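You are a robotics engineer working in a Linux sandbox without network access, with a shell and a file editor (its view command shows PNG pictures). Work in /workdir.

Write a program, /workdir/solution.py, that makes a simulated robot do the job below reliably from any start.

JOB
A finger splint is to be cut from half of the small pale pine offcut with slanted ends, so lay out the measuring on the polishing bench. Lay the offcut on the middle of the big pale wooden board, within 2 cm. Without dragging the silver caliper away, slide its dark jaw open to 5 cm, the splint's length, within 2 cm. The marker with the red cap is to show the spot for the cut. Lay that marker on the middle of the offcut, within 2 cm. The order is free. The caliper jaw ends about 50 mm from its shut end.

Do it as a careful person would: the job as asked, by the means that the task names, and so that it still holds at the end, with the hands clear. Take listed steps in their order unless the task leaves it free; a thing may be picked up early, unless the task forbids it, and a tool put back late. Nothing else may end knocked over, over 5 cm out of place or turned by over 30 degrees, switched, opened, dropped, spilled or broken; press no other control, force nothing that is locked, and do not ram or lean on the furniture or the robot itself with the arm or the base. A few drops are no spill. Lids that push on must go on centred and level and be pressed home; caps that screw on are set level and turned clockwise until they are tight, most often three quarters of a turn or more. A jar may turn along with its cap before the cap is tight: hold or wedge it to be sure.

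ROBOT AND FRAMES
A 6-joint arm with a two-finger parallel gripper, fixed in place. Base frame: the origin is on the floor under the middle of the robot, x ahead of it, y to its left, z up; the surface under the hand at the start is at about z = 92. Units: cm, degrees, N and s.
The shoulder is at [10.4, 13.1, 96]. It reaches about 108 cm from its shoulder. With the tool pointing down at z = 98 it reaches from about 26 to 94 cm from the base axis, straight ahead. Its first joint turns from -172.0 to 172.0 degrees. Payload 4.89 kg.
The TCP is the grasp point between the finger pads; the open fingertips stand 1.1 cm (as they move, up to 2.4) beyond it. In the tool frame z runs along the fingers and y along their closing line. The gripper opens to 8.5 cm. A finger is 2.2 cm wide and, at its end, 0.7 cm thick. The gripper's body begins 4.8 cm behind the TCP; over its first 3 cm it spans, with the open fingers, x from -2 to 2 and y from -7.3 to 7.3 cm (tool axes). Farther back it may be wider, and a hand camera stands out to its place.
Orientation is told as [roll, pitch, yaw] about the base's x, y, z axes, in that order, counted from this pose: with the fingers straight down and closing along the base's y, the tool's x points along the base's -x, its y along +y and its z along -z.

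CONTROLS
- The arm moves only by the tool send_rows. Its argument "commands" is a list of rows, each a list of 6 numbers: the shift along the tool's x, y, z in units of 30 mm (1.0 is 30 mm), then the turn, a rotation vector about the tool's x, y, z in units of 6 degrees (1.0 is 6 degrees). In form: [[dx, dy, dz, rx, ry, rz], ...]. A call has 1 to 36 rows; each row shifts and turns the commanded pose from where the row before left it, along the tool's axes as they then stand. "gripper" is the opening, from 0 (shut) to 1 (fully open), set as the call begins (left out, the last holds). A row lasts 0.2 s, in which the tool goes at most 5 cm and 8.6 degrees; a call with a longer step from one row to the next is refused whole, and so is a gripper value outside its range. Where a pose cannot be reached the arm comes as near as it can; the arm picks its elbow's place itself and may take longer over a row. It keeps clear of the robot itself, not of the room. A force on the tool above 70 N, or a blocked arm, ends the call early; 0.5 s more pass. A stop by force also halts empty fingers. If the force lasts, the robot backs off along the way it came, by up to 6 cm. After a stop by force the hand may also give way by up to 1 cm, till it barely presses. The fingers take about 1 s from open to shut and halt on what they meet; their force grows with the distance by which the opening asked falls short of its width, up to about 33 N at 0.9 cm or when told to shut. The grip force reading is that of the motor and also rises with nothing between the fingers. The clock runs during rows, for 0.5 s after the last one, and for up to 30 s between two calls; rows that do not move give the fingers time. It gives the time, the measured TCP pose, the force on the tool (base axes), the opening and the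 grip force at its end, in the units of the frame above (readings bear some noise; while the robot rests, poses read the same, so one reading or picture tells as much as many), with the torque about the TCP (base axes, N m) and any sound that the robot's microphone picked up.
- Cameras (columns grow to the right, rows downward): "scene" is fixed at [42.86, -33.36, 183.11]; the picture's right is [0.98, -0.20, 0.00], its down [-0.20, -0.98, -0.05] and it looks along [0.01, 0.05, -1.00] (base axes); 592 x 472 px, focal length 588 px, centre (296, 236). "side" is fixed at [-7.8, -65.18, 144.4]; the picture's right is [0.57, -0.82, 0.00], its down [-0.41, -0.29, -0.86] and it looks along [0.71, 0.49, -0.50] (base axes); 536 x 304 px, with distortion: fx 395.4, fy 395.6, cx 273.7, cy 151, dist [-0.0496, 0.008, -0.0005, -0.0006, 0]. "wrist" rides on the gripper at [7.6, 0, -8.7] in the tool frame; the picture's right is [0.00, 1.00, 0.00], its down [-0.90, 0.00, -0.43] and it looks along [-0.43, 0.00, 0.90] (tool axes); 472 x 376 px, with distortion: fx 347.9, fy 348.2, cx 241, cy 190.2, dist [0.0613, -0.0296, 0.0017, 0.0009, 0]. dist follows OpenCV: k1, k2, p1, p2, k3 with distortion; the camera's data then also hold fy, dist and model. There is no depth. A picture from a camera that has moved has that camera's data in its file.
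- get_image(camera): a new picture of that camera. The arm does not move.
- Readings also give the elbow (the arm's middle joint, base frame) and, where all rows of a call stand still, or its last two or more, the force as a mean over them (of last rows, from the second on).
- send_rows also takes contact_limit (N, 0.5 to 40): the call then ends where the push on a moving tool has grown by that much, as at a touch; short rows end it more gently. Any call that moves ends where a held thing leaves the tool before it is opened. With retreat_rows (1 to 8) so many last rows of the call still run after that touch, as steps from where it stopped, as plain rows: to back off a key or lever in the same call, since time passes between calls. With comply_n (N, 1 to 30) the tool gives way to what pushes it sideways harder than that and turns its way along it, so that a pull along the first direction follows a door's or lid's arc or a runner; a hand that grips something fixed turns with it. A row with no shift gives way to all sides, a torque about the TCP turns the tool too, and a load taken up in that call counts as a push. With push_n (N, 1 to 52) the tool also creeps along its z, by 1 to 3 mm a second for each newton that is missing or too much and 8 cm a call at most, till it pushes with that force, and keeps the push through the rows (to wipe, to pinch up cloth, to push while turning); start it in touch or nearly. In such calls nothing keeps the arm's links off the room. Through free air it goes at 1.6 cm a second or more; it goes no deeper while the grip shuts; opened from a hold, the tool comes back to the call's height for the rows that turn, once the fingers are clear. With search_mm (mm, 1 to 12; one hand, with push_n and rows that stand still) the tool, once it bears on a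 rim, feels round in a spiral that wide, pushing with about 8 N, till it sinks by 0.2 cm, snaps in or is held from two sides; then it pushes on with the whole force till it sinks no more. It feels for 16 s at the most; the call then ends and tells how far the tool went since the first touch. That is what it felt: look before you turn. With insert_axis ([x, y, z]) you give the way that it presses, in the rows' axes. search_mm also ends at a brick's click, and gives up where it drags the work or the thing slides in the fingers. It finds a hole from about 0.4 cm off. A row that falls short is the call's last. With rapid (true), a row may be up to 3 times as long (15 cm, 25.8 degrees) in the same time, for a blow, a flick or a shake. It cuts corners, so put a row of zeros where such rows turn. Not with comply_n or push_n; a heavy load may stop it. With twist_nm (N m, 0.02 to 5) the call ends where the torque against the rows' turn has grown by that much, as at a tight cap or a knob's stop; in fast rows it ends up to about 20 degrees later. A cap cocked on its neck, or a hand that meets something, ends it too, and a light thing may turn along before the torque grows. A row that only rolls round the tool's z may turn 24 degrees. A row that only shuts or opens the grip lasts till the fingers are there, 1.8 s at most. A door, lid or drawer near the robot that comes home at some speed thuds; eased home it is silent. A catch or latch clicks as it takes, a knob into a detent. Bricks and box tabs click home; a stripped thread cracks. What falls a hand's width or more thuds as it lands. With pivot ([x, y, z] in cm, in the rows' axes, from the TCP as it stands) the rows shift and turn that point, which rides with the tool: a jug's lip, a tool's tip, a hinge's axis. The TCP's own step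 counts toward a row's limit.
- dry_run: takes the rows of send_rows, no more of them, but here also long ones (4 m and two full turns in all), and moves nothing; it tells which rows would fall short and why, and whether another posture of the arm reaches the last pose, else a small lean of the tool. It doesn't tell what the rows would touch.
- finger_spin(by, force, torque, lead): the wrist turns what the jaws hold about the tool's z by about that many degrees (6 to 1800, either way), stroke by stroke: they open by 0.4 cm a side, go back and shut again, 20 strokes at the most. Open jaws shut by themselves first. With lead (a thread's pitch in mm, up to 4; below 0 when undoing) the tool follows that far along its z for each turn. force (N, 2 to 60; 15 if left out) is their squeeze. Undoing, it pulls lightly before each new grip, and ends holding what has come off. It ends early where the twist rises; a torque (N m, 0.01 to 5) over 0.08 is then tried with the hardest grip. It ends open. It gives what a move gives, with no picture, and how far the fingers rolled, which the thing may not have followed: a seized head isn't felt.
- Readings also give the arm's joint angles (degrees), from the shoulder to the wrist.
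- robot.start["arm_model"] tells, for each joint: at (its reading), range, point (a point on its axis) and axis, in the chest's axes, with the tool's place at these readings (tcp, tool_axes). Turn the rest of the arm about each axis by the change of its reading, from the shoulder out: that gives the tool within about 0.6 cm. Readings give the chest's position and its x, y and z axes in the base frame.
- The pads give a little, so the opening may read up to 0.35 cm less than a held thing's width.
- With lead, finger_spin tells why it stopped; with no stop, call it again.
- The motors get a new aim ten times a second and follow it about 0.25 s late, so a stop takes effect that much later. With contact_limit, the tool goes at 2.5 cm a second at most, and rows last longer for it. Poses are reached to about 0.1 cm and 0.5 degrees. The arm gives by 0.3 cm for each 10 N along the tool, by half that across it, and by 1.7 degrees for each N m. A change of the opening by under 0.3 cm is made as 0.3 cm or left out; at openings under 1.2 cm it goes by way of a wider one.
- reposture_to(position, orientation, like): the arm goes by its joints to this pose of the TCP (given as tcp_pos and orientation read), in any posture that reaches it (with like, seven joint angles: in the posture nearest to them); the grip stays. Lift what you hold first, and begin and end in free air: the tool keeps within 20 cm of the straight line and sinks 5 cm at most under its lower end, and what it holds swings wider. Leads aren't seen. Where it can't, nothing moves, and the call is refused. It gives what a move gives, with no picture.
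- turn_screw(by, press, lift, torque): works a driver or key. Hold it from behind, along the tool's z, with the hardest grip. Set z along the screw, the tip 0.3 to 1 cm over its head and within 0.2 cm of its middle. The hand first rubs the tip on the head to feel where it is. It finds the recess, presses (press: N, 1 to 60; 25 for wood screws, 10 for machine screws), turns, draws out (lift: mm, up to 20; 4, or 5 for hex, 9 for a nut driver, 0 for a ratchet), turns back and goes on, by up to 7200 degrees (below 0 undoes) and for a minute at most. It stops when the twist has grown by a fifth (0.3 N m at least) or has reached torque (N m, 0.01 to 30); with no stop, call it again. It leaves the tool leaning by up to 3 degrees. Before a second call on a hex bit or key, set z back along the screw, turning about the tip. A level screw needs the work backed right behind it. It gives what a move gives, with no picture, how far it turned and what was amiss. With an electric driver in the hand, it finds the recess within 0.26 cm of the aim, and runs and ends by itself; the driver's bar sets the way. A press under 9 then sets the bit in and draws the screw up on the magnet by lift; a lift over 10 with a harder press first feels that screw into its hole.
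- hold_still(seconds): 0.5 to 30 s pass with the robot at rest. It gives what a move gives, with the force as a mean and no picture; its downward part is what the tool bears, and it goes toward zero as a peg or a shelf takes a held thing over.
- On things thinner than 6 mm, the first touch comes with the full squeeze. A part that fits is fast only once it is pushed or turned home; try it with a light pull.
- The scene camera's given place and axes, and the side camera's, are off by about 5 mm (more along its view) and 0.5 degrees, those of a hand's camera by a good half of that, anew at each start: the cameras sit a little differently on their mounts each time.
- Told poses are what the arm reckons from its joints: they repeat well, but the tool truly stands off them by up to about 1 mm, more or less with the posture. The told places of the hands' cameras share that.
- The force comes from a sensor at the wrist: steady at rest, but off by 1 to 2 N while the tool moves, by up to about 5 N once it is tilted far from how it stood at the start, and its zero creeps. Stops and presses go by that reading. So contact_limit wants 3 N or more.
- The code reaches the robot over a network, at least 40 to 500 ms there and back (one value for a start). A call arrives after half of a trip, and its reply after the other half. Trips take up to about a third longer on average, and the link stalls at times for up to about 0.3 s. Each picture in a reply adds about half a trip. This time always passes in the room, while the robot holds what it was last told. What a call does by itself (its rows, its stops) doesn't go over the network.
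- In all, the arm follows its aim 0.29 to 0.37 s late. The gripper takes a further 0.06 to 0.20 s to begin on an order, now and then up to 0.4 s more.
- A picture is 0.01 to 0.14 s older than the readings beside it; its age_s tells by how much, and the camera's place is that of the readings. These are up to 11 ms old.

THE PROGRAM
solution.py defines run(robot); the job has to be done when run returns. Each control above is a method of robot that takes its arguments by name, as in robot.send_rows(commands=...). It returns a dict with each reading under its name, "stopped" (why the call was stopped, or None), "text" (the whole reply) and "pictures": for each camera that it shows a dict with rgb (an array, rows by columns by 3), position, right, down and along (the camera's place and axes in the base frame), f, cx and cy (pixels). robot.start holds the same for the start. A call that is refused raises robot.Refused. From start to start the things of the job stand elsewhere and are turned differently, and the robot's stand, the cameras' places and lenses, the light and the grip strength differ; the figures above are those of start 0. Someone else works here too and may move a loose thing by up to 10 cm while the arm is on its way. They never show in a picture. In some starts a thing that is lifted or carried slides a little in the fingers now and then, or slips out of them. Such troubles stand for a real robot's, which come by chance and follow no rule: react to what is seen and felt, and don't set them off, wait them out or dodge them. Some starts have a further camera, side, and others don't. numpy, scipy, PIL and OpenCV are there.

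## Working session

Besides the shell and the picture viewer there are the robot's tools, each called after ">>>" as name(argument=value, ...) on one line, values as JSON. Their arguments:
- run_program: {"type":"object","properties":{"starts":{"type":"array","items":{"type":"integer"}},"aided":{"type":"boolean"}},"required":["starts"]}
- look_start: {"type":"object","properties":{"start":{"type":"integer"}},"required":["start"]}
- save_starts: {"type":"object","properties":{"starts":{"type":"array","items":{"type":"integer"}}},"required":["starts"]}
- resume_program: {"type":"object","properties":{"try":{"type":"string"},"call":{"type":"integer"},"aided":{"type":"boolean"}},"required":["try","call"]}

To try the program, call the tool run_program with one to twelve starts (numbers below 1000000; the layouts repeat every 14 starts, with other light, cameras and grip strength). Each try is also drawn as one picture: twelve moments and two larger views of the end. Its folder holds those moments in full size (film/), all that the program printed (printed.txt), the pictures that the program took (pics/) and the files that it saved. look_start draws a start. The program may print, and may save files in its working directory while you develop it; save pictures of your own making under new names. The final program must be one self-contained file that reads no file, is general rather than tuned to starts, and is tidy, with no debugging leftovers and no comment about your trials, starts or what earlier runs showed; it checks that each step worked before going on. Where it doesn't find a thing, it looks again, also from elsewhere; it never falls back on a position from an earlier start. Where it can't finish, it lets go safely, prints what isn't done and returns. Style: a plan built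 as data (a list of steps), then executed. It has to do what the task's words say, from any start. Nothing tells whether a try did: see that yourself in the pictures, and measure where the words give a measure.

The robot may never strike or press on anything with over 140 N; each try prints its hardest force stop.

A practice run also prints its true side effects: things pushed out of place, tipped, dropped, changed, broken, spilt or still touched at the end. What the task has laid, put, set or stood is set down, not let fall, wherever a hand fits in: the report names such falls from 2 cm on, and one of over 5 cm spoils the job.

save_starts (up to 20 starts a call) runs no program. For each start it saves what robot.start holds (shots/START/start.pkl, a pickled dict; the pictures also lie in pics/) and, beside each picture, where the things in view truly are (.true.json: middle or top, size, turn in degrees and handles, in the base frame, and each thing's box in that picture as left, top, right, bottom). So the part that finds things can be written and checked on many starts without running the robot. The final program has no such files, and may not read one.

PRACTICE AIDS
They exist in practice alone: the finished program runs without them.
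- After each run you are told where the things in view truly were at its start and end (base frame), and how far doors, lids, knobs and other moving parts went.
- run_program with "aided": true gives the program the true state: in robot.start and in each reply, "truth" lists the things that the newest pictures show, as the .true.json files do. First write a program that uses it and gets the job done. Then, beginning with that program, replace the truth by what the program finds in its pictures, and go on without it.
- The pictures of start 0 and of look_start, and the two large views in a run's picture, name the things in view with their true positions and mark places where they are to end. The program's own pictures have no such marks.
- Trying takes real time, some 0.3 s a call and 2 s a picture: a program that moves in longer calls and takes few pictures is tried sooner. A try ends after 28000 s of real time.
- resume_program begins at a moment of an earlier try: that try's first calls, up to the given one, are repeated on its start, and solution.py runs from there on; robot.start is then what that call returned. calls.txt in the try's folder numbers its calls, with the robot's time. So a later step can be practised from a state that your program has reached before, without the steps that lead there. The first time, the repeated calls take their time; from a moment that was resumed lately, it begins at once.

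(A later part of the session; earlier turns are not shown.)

View /tmp/m0.png

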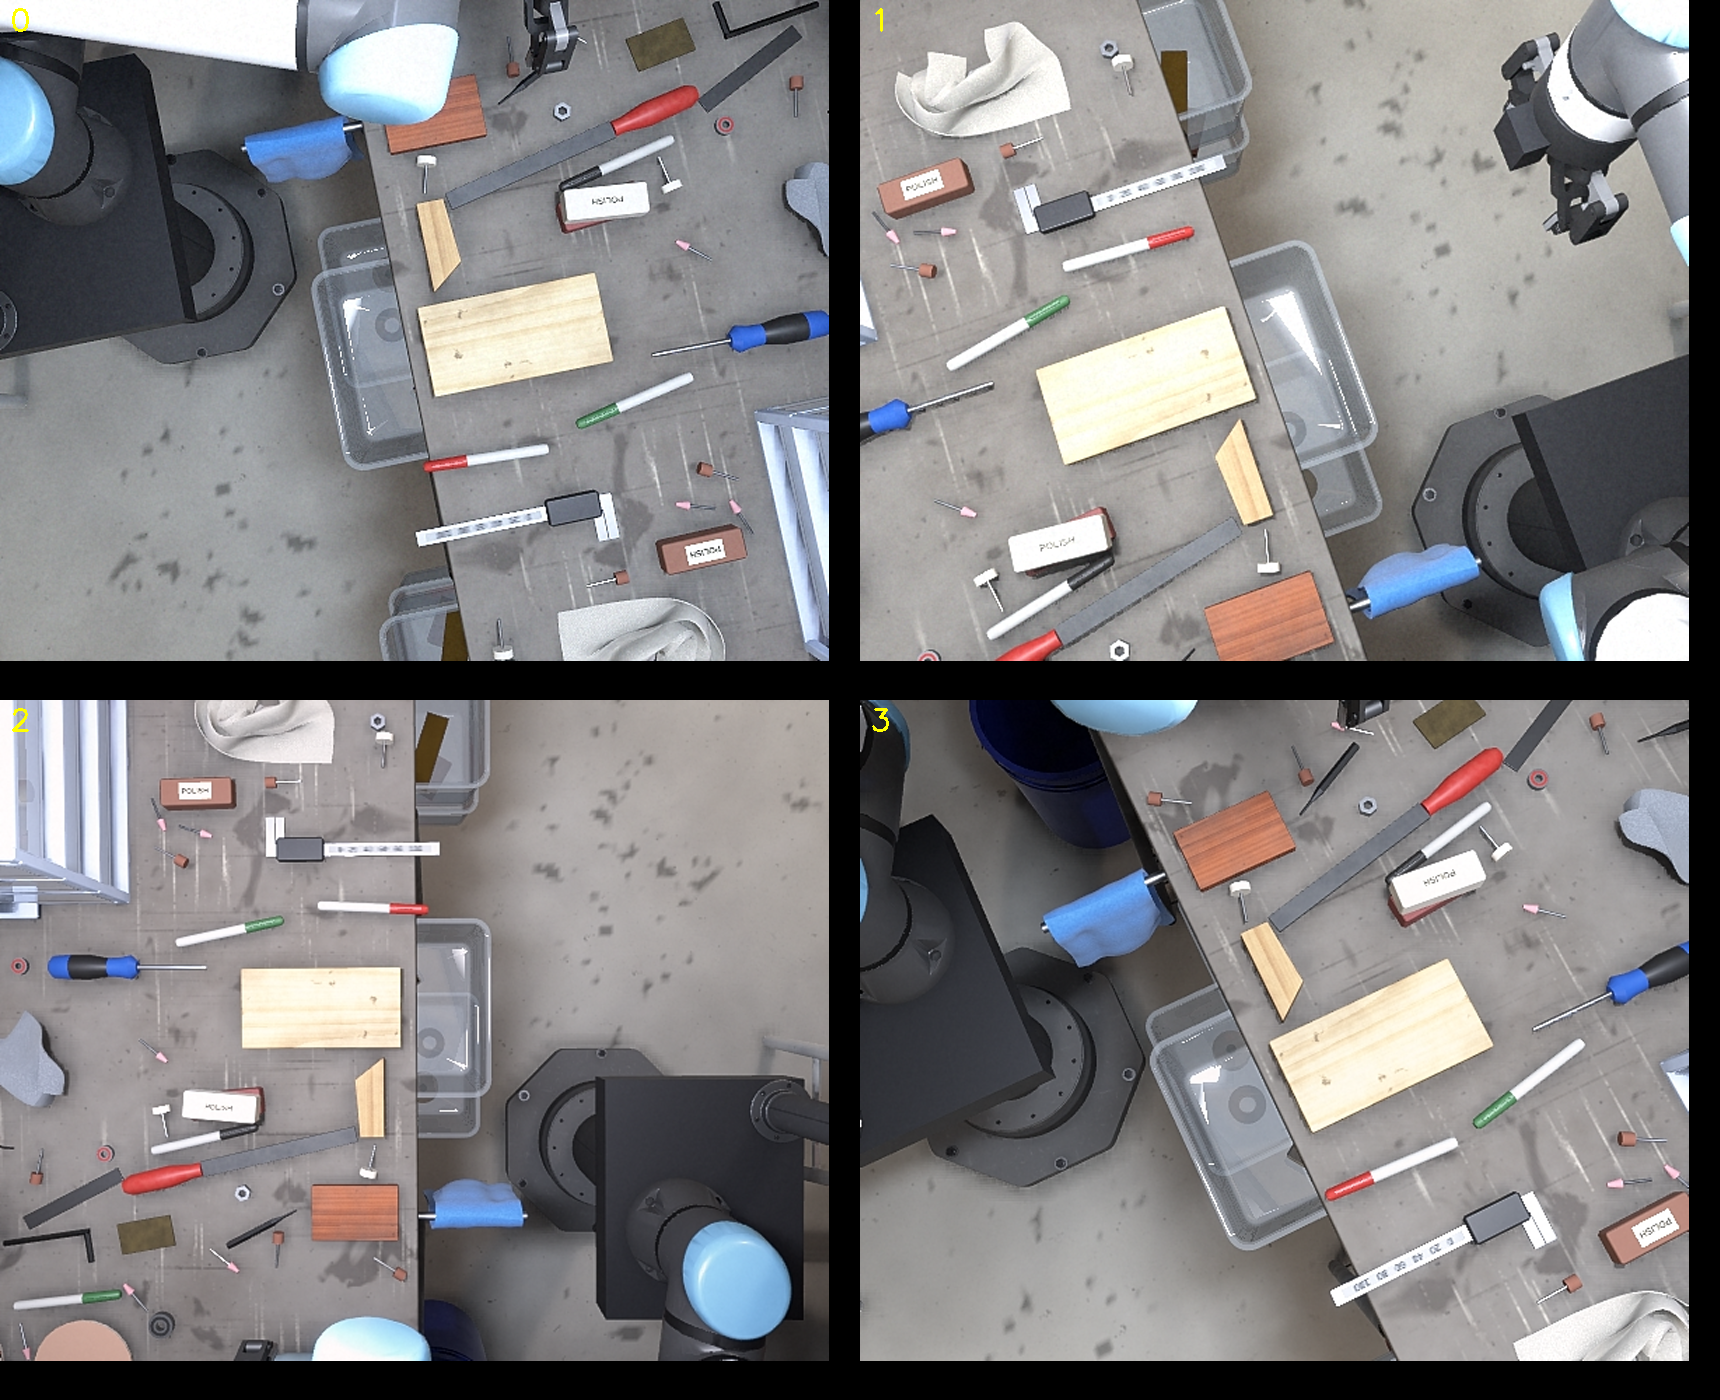

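View /tmp/m1.png

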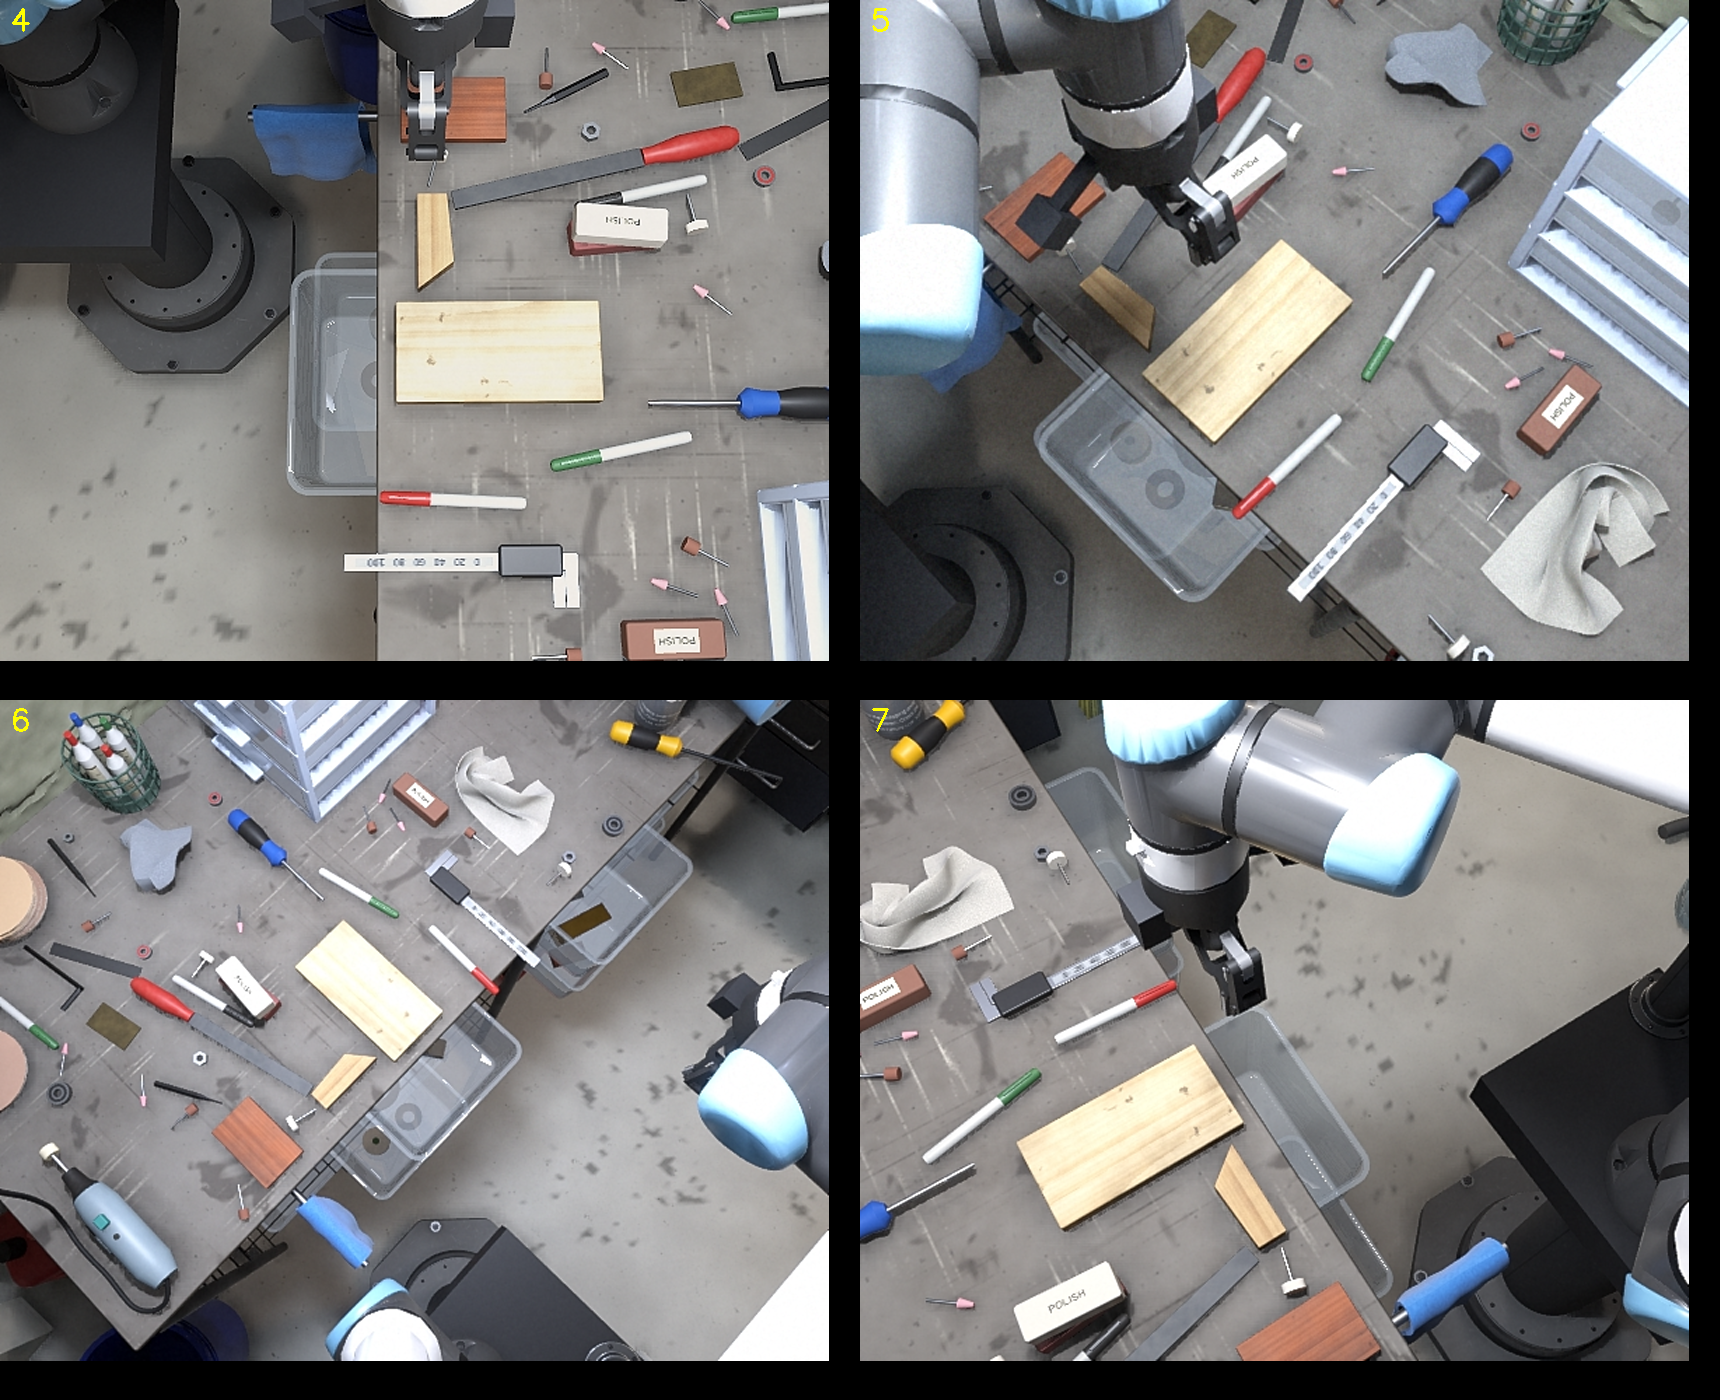

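View /tmp/m2.png

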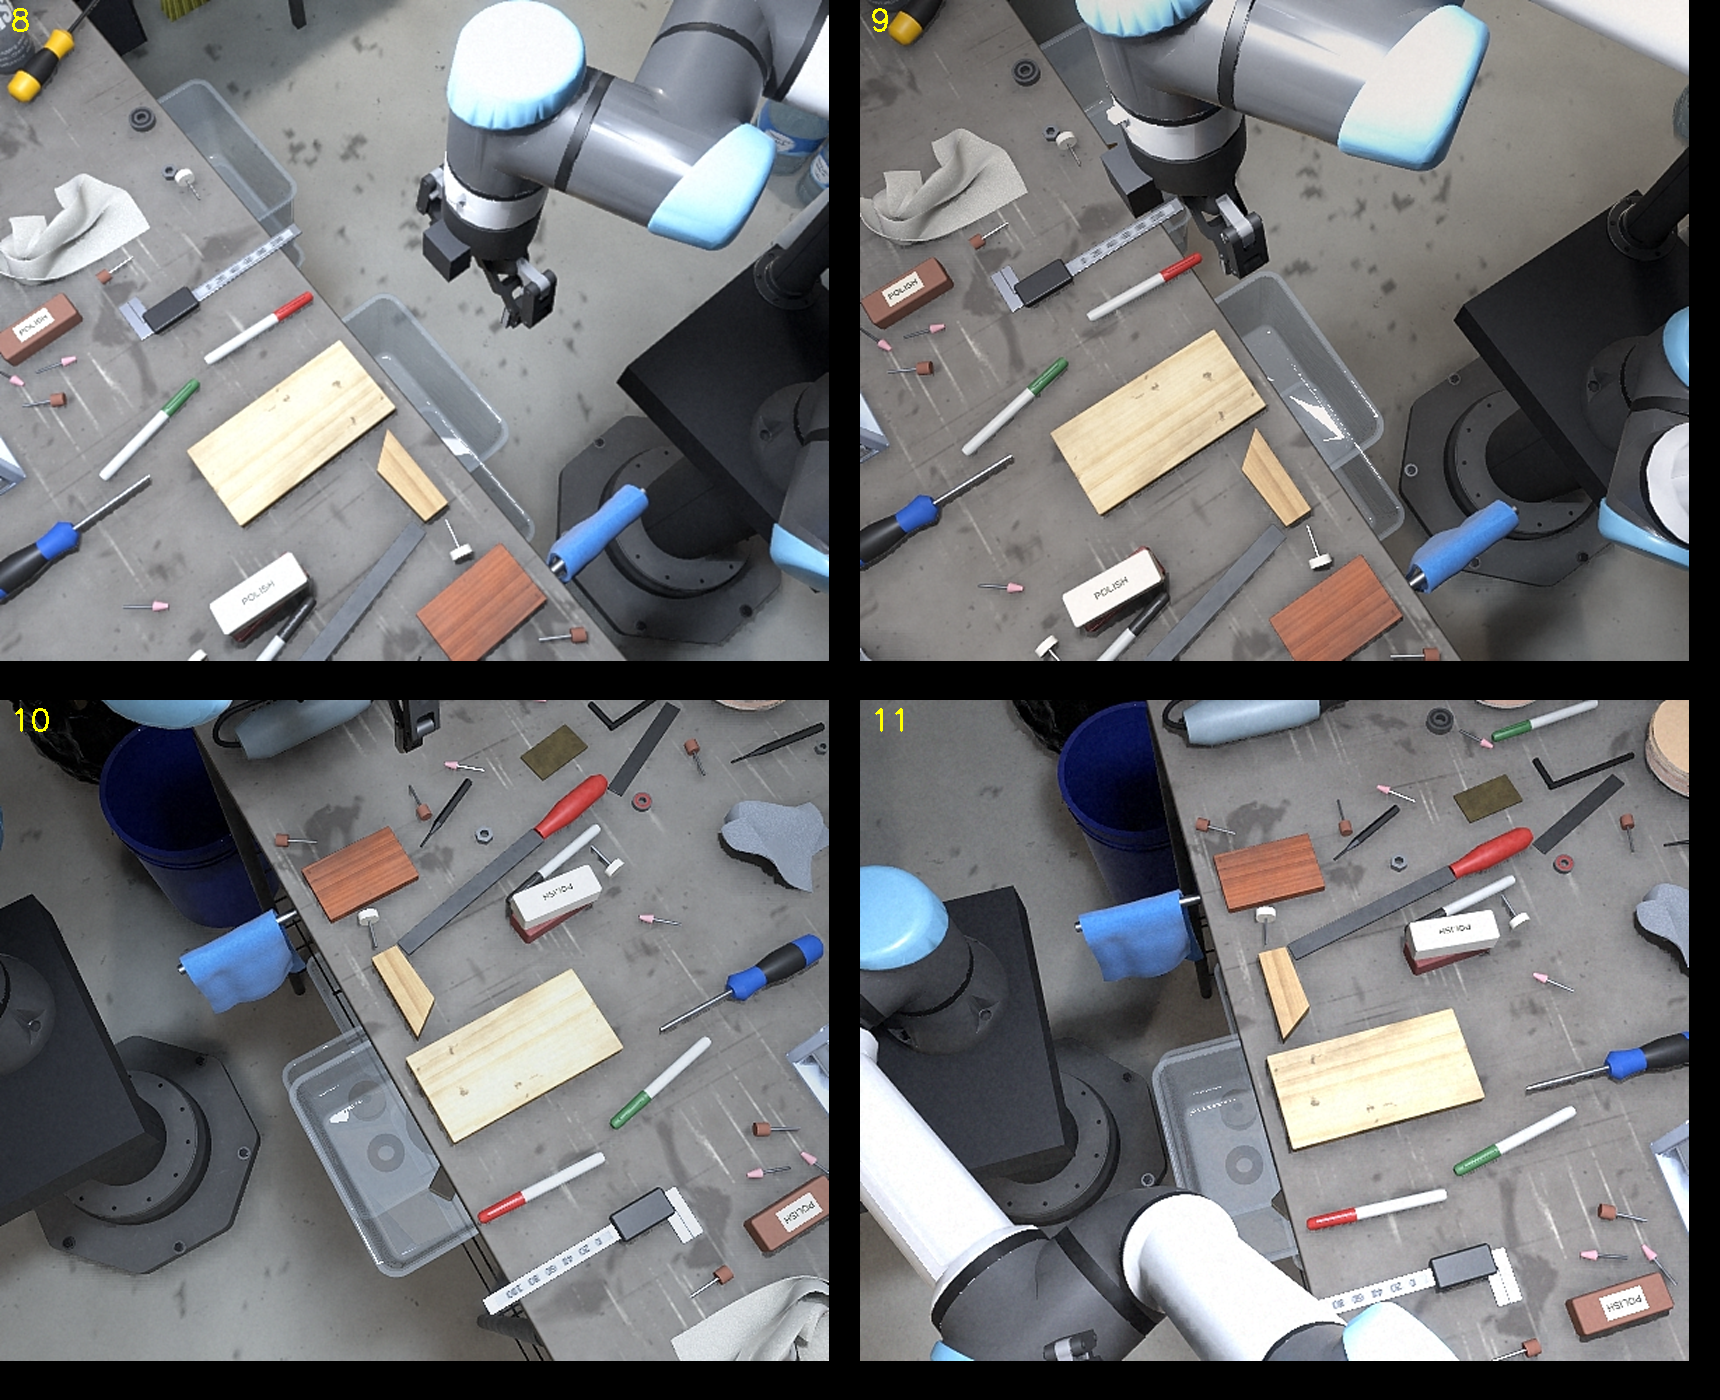

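```bash
cd /workdir; python3 -c "
import cv2,numpy as np
ims=[]
for s in [0,1,2,5,6,11]:
    im=cv2.imread(f'shots/{s}/pics/000_side.png'); im=cv2.resize(im,None,fx=1.5,fy=1.5,interpolation=cv2.INTER_CUBIC)
    cv2.putText(im,str(s),(10,30),0,1,(0,255,255),2); ims.append(im)
cv2.imwrite('/tmp/m.png',np.vstack([np.hstack(ims[i:i+2]) for i in (0,2,4)]))
im=cv2.imread('shots/4/pics/000_scene.png')[330:460,230:440]
cv2.imwrite('/tmp/c.png',cv2.resize(im,None,fx=6,fy=6,interpolation=cv2.INTER_CUBIC))
"
python3 - <<'E'
import pickle
for s in (11,1,6):
    d=pickle.load(open(f'/workdir/shots/{s}/start.pkl','rb'));print(d['text']);print(d['arm_model'])
E
```

```text
time_s: 0.0
tcp_pos: [20.02, -52.34, 109.52]
orientation: [0.0, 0.0, 0.0]
ft_force: [0.0, 0.0, 0.0]
moment: [0.0, 0.0, 0.0]
width: 8.52
grasp_force: 0.0
joint angles: [119.3, -84.4, 0.0, 53.4, -31.0, 90.0, 119.3]
elbow: [26.09, -37.2, 100.11]
chest position: [0.02, -0.01, 95.99]
chest axes: [[1.0, -0.0004, 0.0], [0.0004, 1.0, 0.0], [0.0, 0.0, 1.0]]
{'at': [119.35, -84.43, 0.0, 53.42, -31.04, 89.99, 119.35], 'range': [[-170.0, 170.0], [-95.0, 112.0], [0.0, 0.0], [2.0, 164.0], [-66.0, 273.0], [-170.0, 170.0], [-175.0, 175.0]], 'point': [[6.0, 0.0, 0.0], [-6.03, -6.76, 0.0], [-6.03, -6.76, 0.0], [26.12, -37.21, 4.13], [36.02, -54.82, 37.72], [24.95, -61.04, 37.72], [20.05, -52.33, 27.72]], 'axis': [[0.0, 0.0, 1.0], [-0.8717, -0.4901, 0.0], [0.0, 0.0, 0.0], [-0.8717, -0.4901, 0.0], [0.8717, 0.4901, 0.0], [0.4901, -0.8717, 0.0005], [0.0, -0.0006, -1.0]], 'slides': [False, False, False, False, False, False, False], 'tcp': [20.05, -52.34, 13.51], 'tool_axes': [[-1.0, 0.0, 0.0], [0.0, 1.0, -0.0006], [0.0, -0.0006, -1.0]]}
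time_s: 0.0
tcp_pos: [18.27, -40.09, 115.17]
orientation: [0.0, 0.0, 0.0]
ft_force: [0.0, 0.0, 0.0]
moment: [0.0, 0.0, 0.0]
width: 8.52
grasp_force: 0.1
joint angles: [-91.6, -12.8, 0.0, 100.0, 87.2, 90.0, -91.6]
elbow: [6.99, 9.4, 137.4]
chest position: [-0.02, 0.0, 96.01]
chest axes: [[1.0, -0.0004, 0.0], [0.0004, 1.0, 0.0], [0.0, 0.0, 1.0]]
{'at': [-91.57, -12.78, 0.0, 99.98, 87.18, 90.04, -91.62], 'range': [[-170.0, 170.0], [-95.0, 112.0], [0.0, 0.0], [2.0, 164.0], [-66.0, 273.0], [-170.0, 170.0], [-175.0, 175.0]], 'point': [[6.0, 0.0, 0.0], [19.79, -0.38, 0.0], [19.79, -0.38, 0.0], [6.96, 9.38, 41.45], [5.88, -29.76, 43.36], [18.58, -30.11, 43.36], [18.3, -40.1, 33.36]], 'axis': [[0.0, 0.0, 1.0], [0.9996, -0.0274, 0.0], [0.0, 0.0, 0.0], [0.9996, -0.0274, 0.0], [-0.9996, 0.0274, 0.0], [0.0274, 0.9996, 0.0002], [-0.0006, 0.0002, -1.0]], 'slides': [False, False, False, False, False, False, False], 'tcp': [18.29, -40.1, 19.16], 'tool_axes': [[-1.0, -0.0008, 0.0006], [-0.0008, 1.0, 0.0002], [-0.0006, 0.0002, -1.0]]}
time_s: 0.0
tcp_pos: [17.67, -51.09, 113.59]
orientation: [0.0, 0.0, 0.0]
ft_force: [0.0, 0.0, 0.0]
moment: [0.0, 0.0, 0.0]
width: 8.51
grasp_force: 0.1
joint angles: [-91.9, 2.0, 0.0, 89.0, 91.0, 90.0, -91.9]
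elbow: [6.7, -1.51, 138.5]
chest position: [0.01, 0.01, 95.99]
chest axes: [[1.0, 0.0, 0.0], [0.0, 1.0, 0.0], [0.0, 0.0, 1.0]]
{'at': [-91.94, 1.98, 0.0, 89.0, 91.0, 90.04, -91.93], 'range': [[-170.0, 170.0], [-95.0, 112.0], [0.0, 0.0], [2.0, 164.0], [-66.0, 273.0], [-170.0, 170.0], [-175.0, 175.0]], 'point': [[6.0, 0.0, 0.0], [19.79, -0.47, 0.0], [19.79, -0.47, 0.0], [6.65, -1.49, 42.47], [5.33, -40.66, 41.8], [18.02, -41.09, 41.8], [17.67, -51.09, 31.81]], 'axis': [[0.0, 0.0, 1.0], [0.9994, -0.0338, 0.0], [0.0, 0.0, 0.0], [0.9994, -0.0338, 0.0], [-0.9994, 0.0338, 0.0], [0.0338, 0.9994, -0.0003], [-0.0008, -0.0003, -1.0]], 'slides': [False, False, False, False, False, False, False], 'tcp': [17.66, -51.09, 17.6], 'tool_axes': [[-1.0, 0.0002, 0.0008], [0.0002, 1.0, -0.0003], [-0.0008, -0.0003, -1.0]]}
```

View /tmp/m.png

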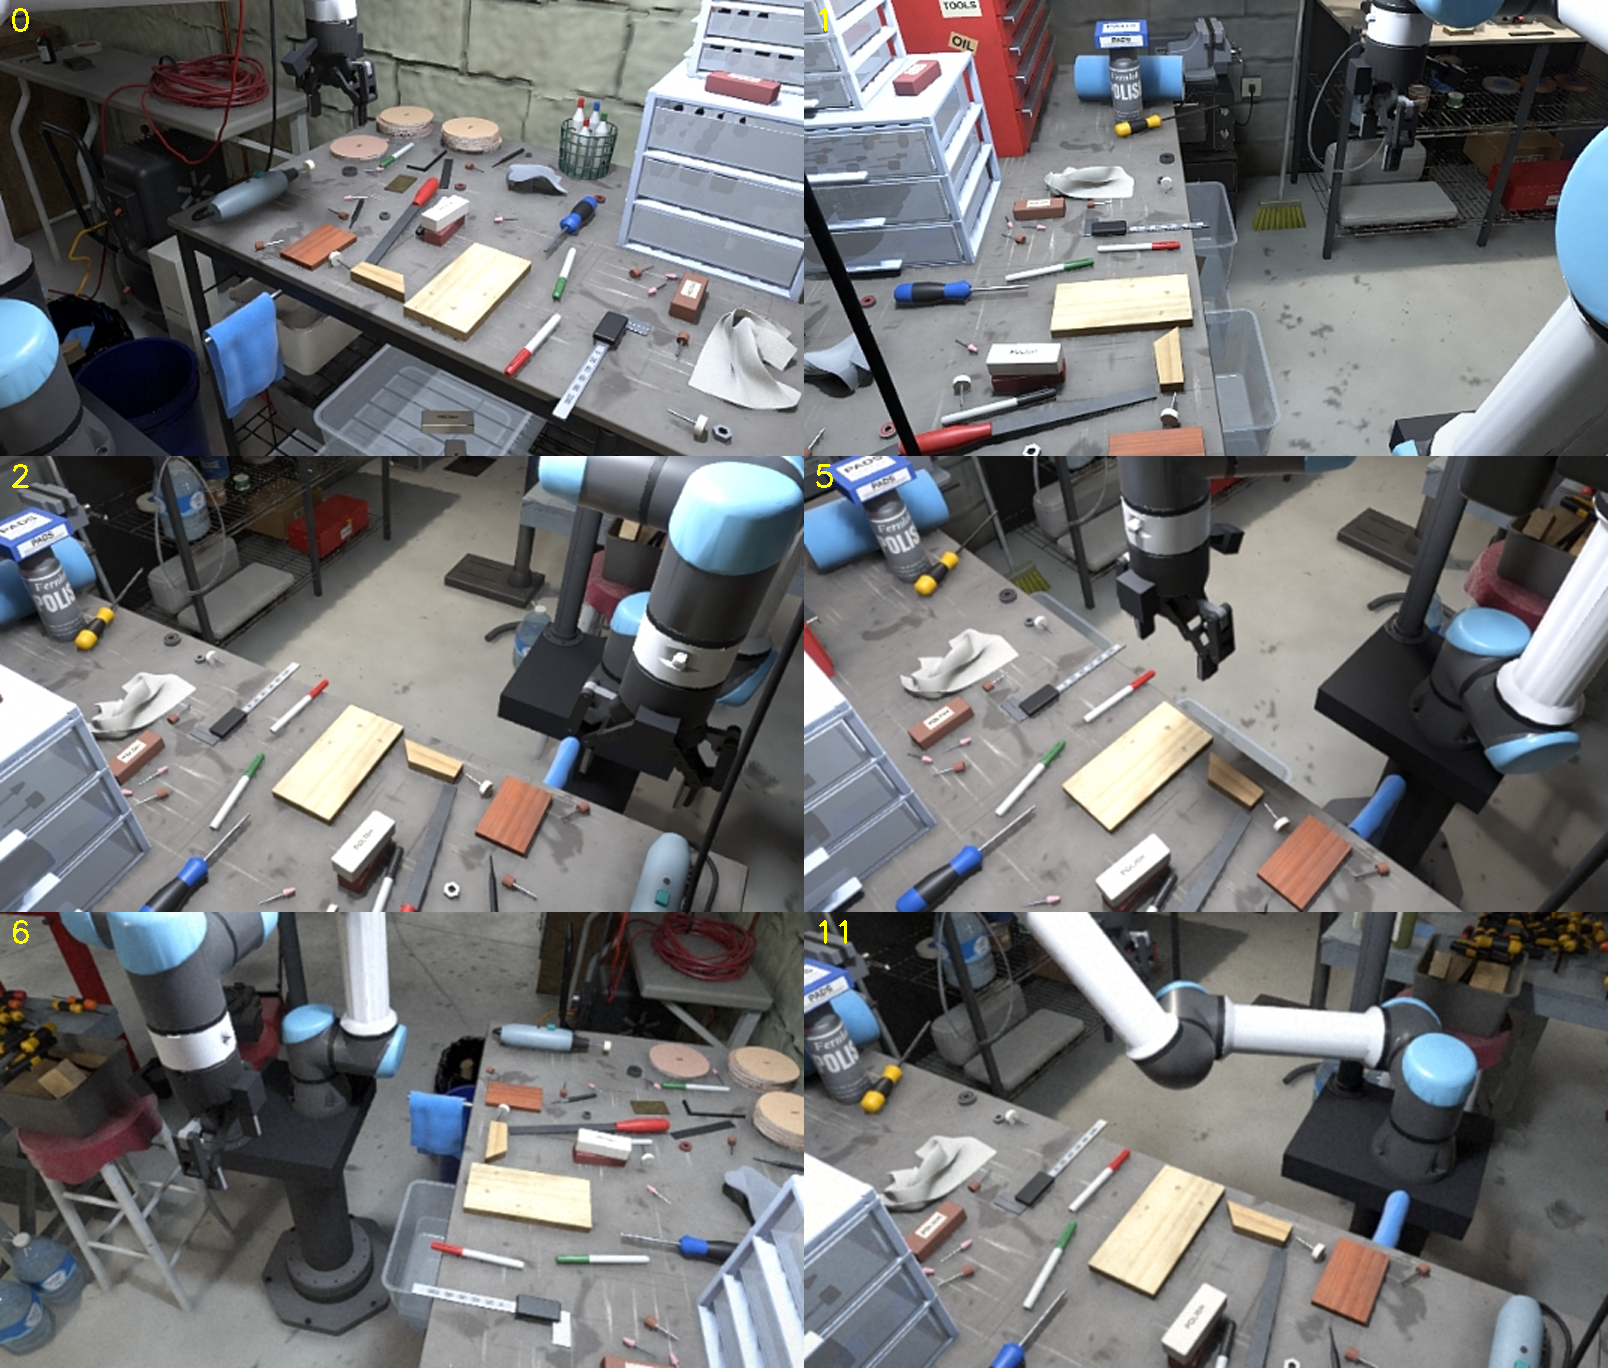

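View /tmp/c.png

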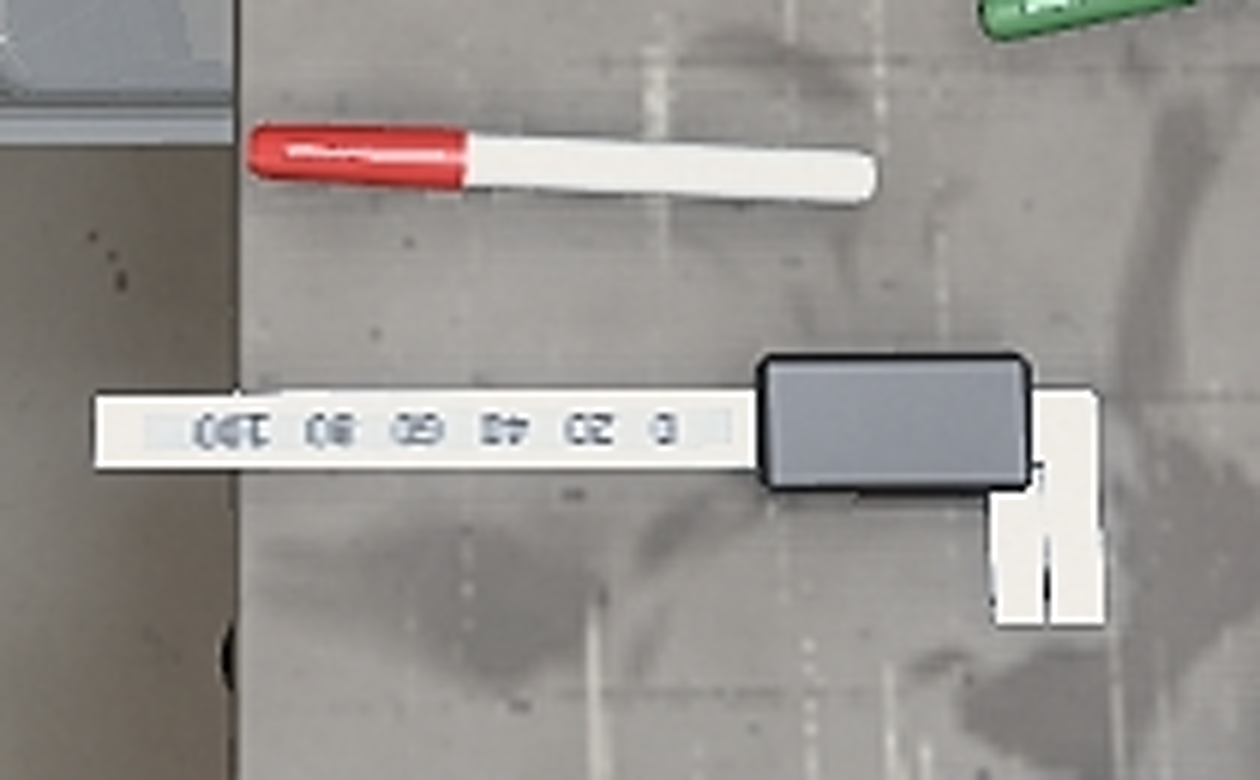

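>>> save_starts(starts=[14,15,16,17,18,19,20,21,22,23,24,25,26,27,1000,1001,1002,1003,50007,777777])

```text
shots/14: start.pkl, pics/000_scene.true.json, pics/000_wrist.true.json, pics/000_side.true.json
shots/15: start.pkl, pics/000_scene.true.json, pics/000_wrist.true.json, pics/000_side.true.json
shots/16: start.pkl, pics/000_scene.true.json, pics/000_wrist.true.json, pics/000_side.true.json
shots/17: start.pkl, pics/000_scene.true.json, pics/000_wrist.true.json, pics/000_side.true.json
shots/18: start.pkl, pics/000_scene.true.json, pics/000_wrist.true.json, pics/000_side.true.json
shots/19: start.pkl, pics/000_scene.true.json, pics/000_wrist.true.json, pics/000_side.true.json
shots/20: start.pkl, pics/000_scene.true.json, pics/000_wrist.true.json, pics/000_side.true.json
shots/21: start.pkl, pics/000_scene.true.json, pics/000_wrist.true.json, pics/000_side.true.json
shots/22: start.pkl, pics/000_scene.true.json, pics/000_wrist.true.json, pics/000_side.true.json
shots/23: start.pkl, pics/000_scene.true.json, pics/000_wrist.true.json, pics/000_side.true.json
shots/24: start.pkl, pics/000_scene.true.json, pics/000_wrist.true.json, pics/000_side.true.json
shots/25: start.pkl, pics/000_scene.true.json, pics/000_wrist.true.json, pics/000_side.true.json
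shots/26: start.pkl, pics/000_scene.true.json, pics/000_wrist.true.json, pics/000_side.true.json
shots/27: start.pkl, pics/000_scene.true.json, pics/000_wrist.true.json, pics/000_side.true.json
shots/1000: start.pkl, pics/000_scene.true.json, pics/000_wrist.true.json, pics/000_side.true.json
shots/1001: start.pkl, pics/000_scene.true.json, pics/000_wrist.true.json, pics/000_side.true.json
shots/1002: start.pkl, pics/000_scene.true.json, pics/000_wrist.true.json, pics/000_side.true.json
shots/1003: start.pkl, pics/000_scene.true.json, pics/000_wrist.true.json, pics/000_side.true.json
shots/50007: start.pkl, pics/000_scene.true.json, pics/000_wrist.true.json, pics/000_side.true.json
shots/777777: start.pkl, pics/000_scene.true.json, pics/000_wrist.true.json, pics/000_side.true.json
```

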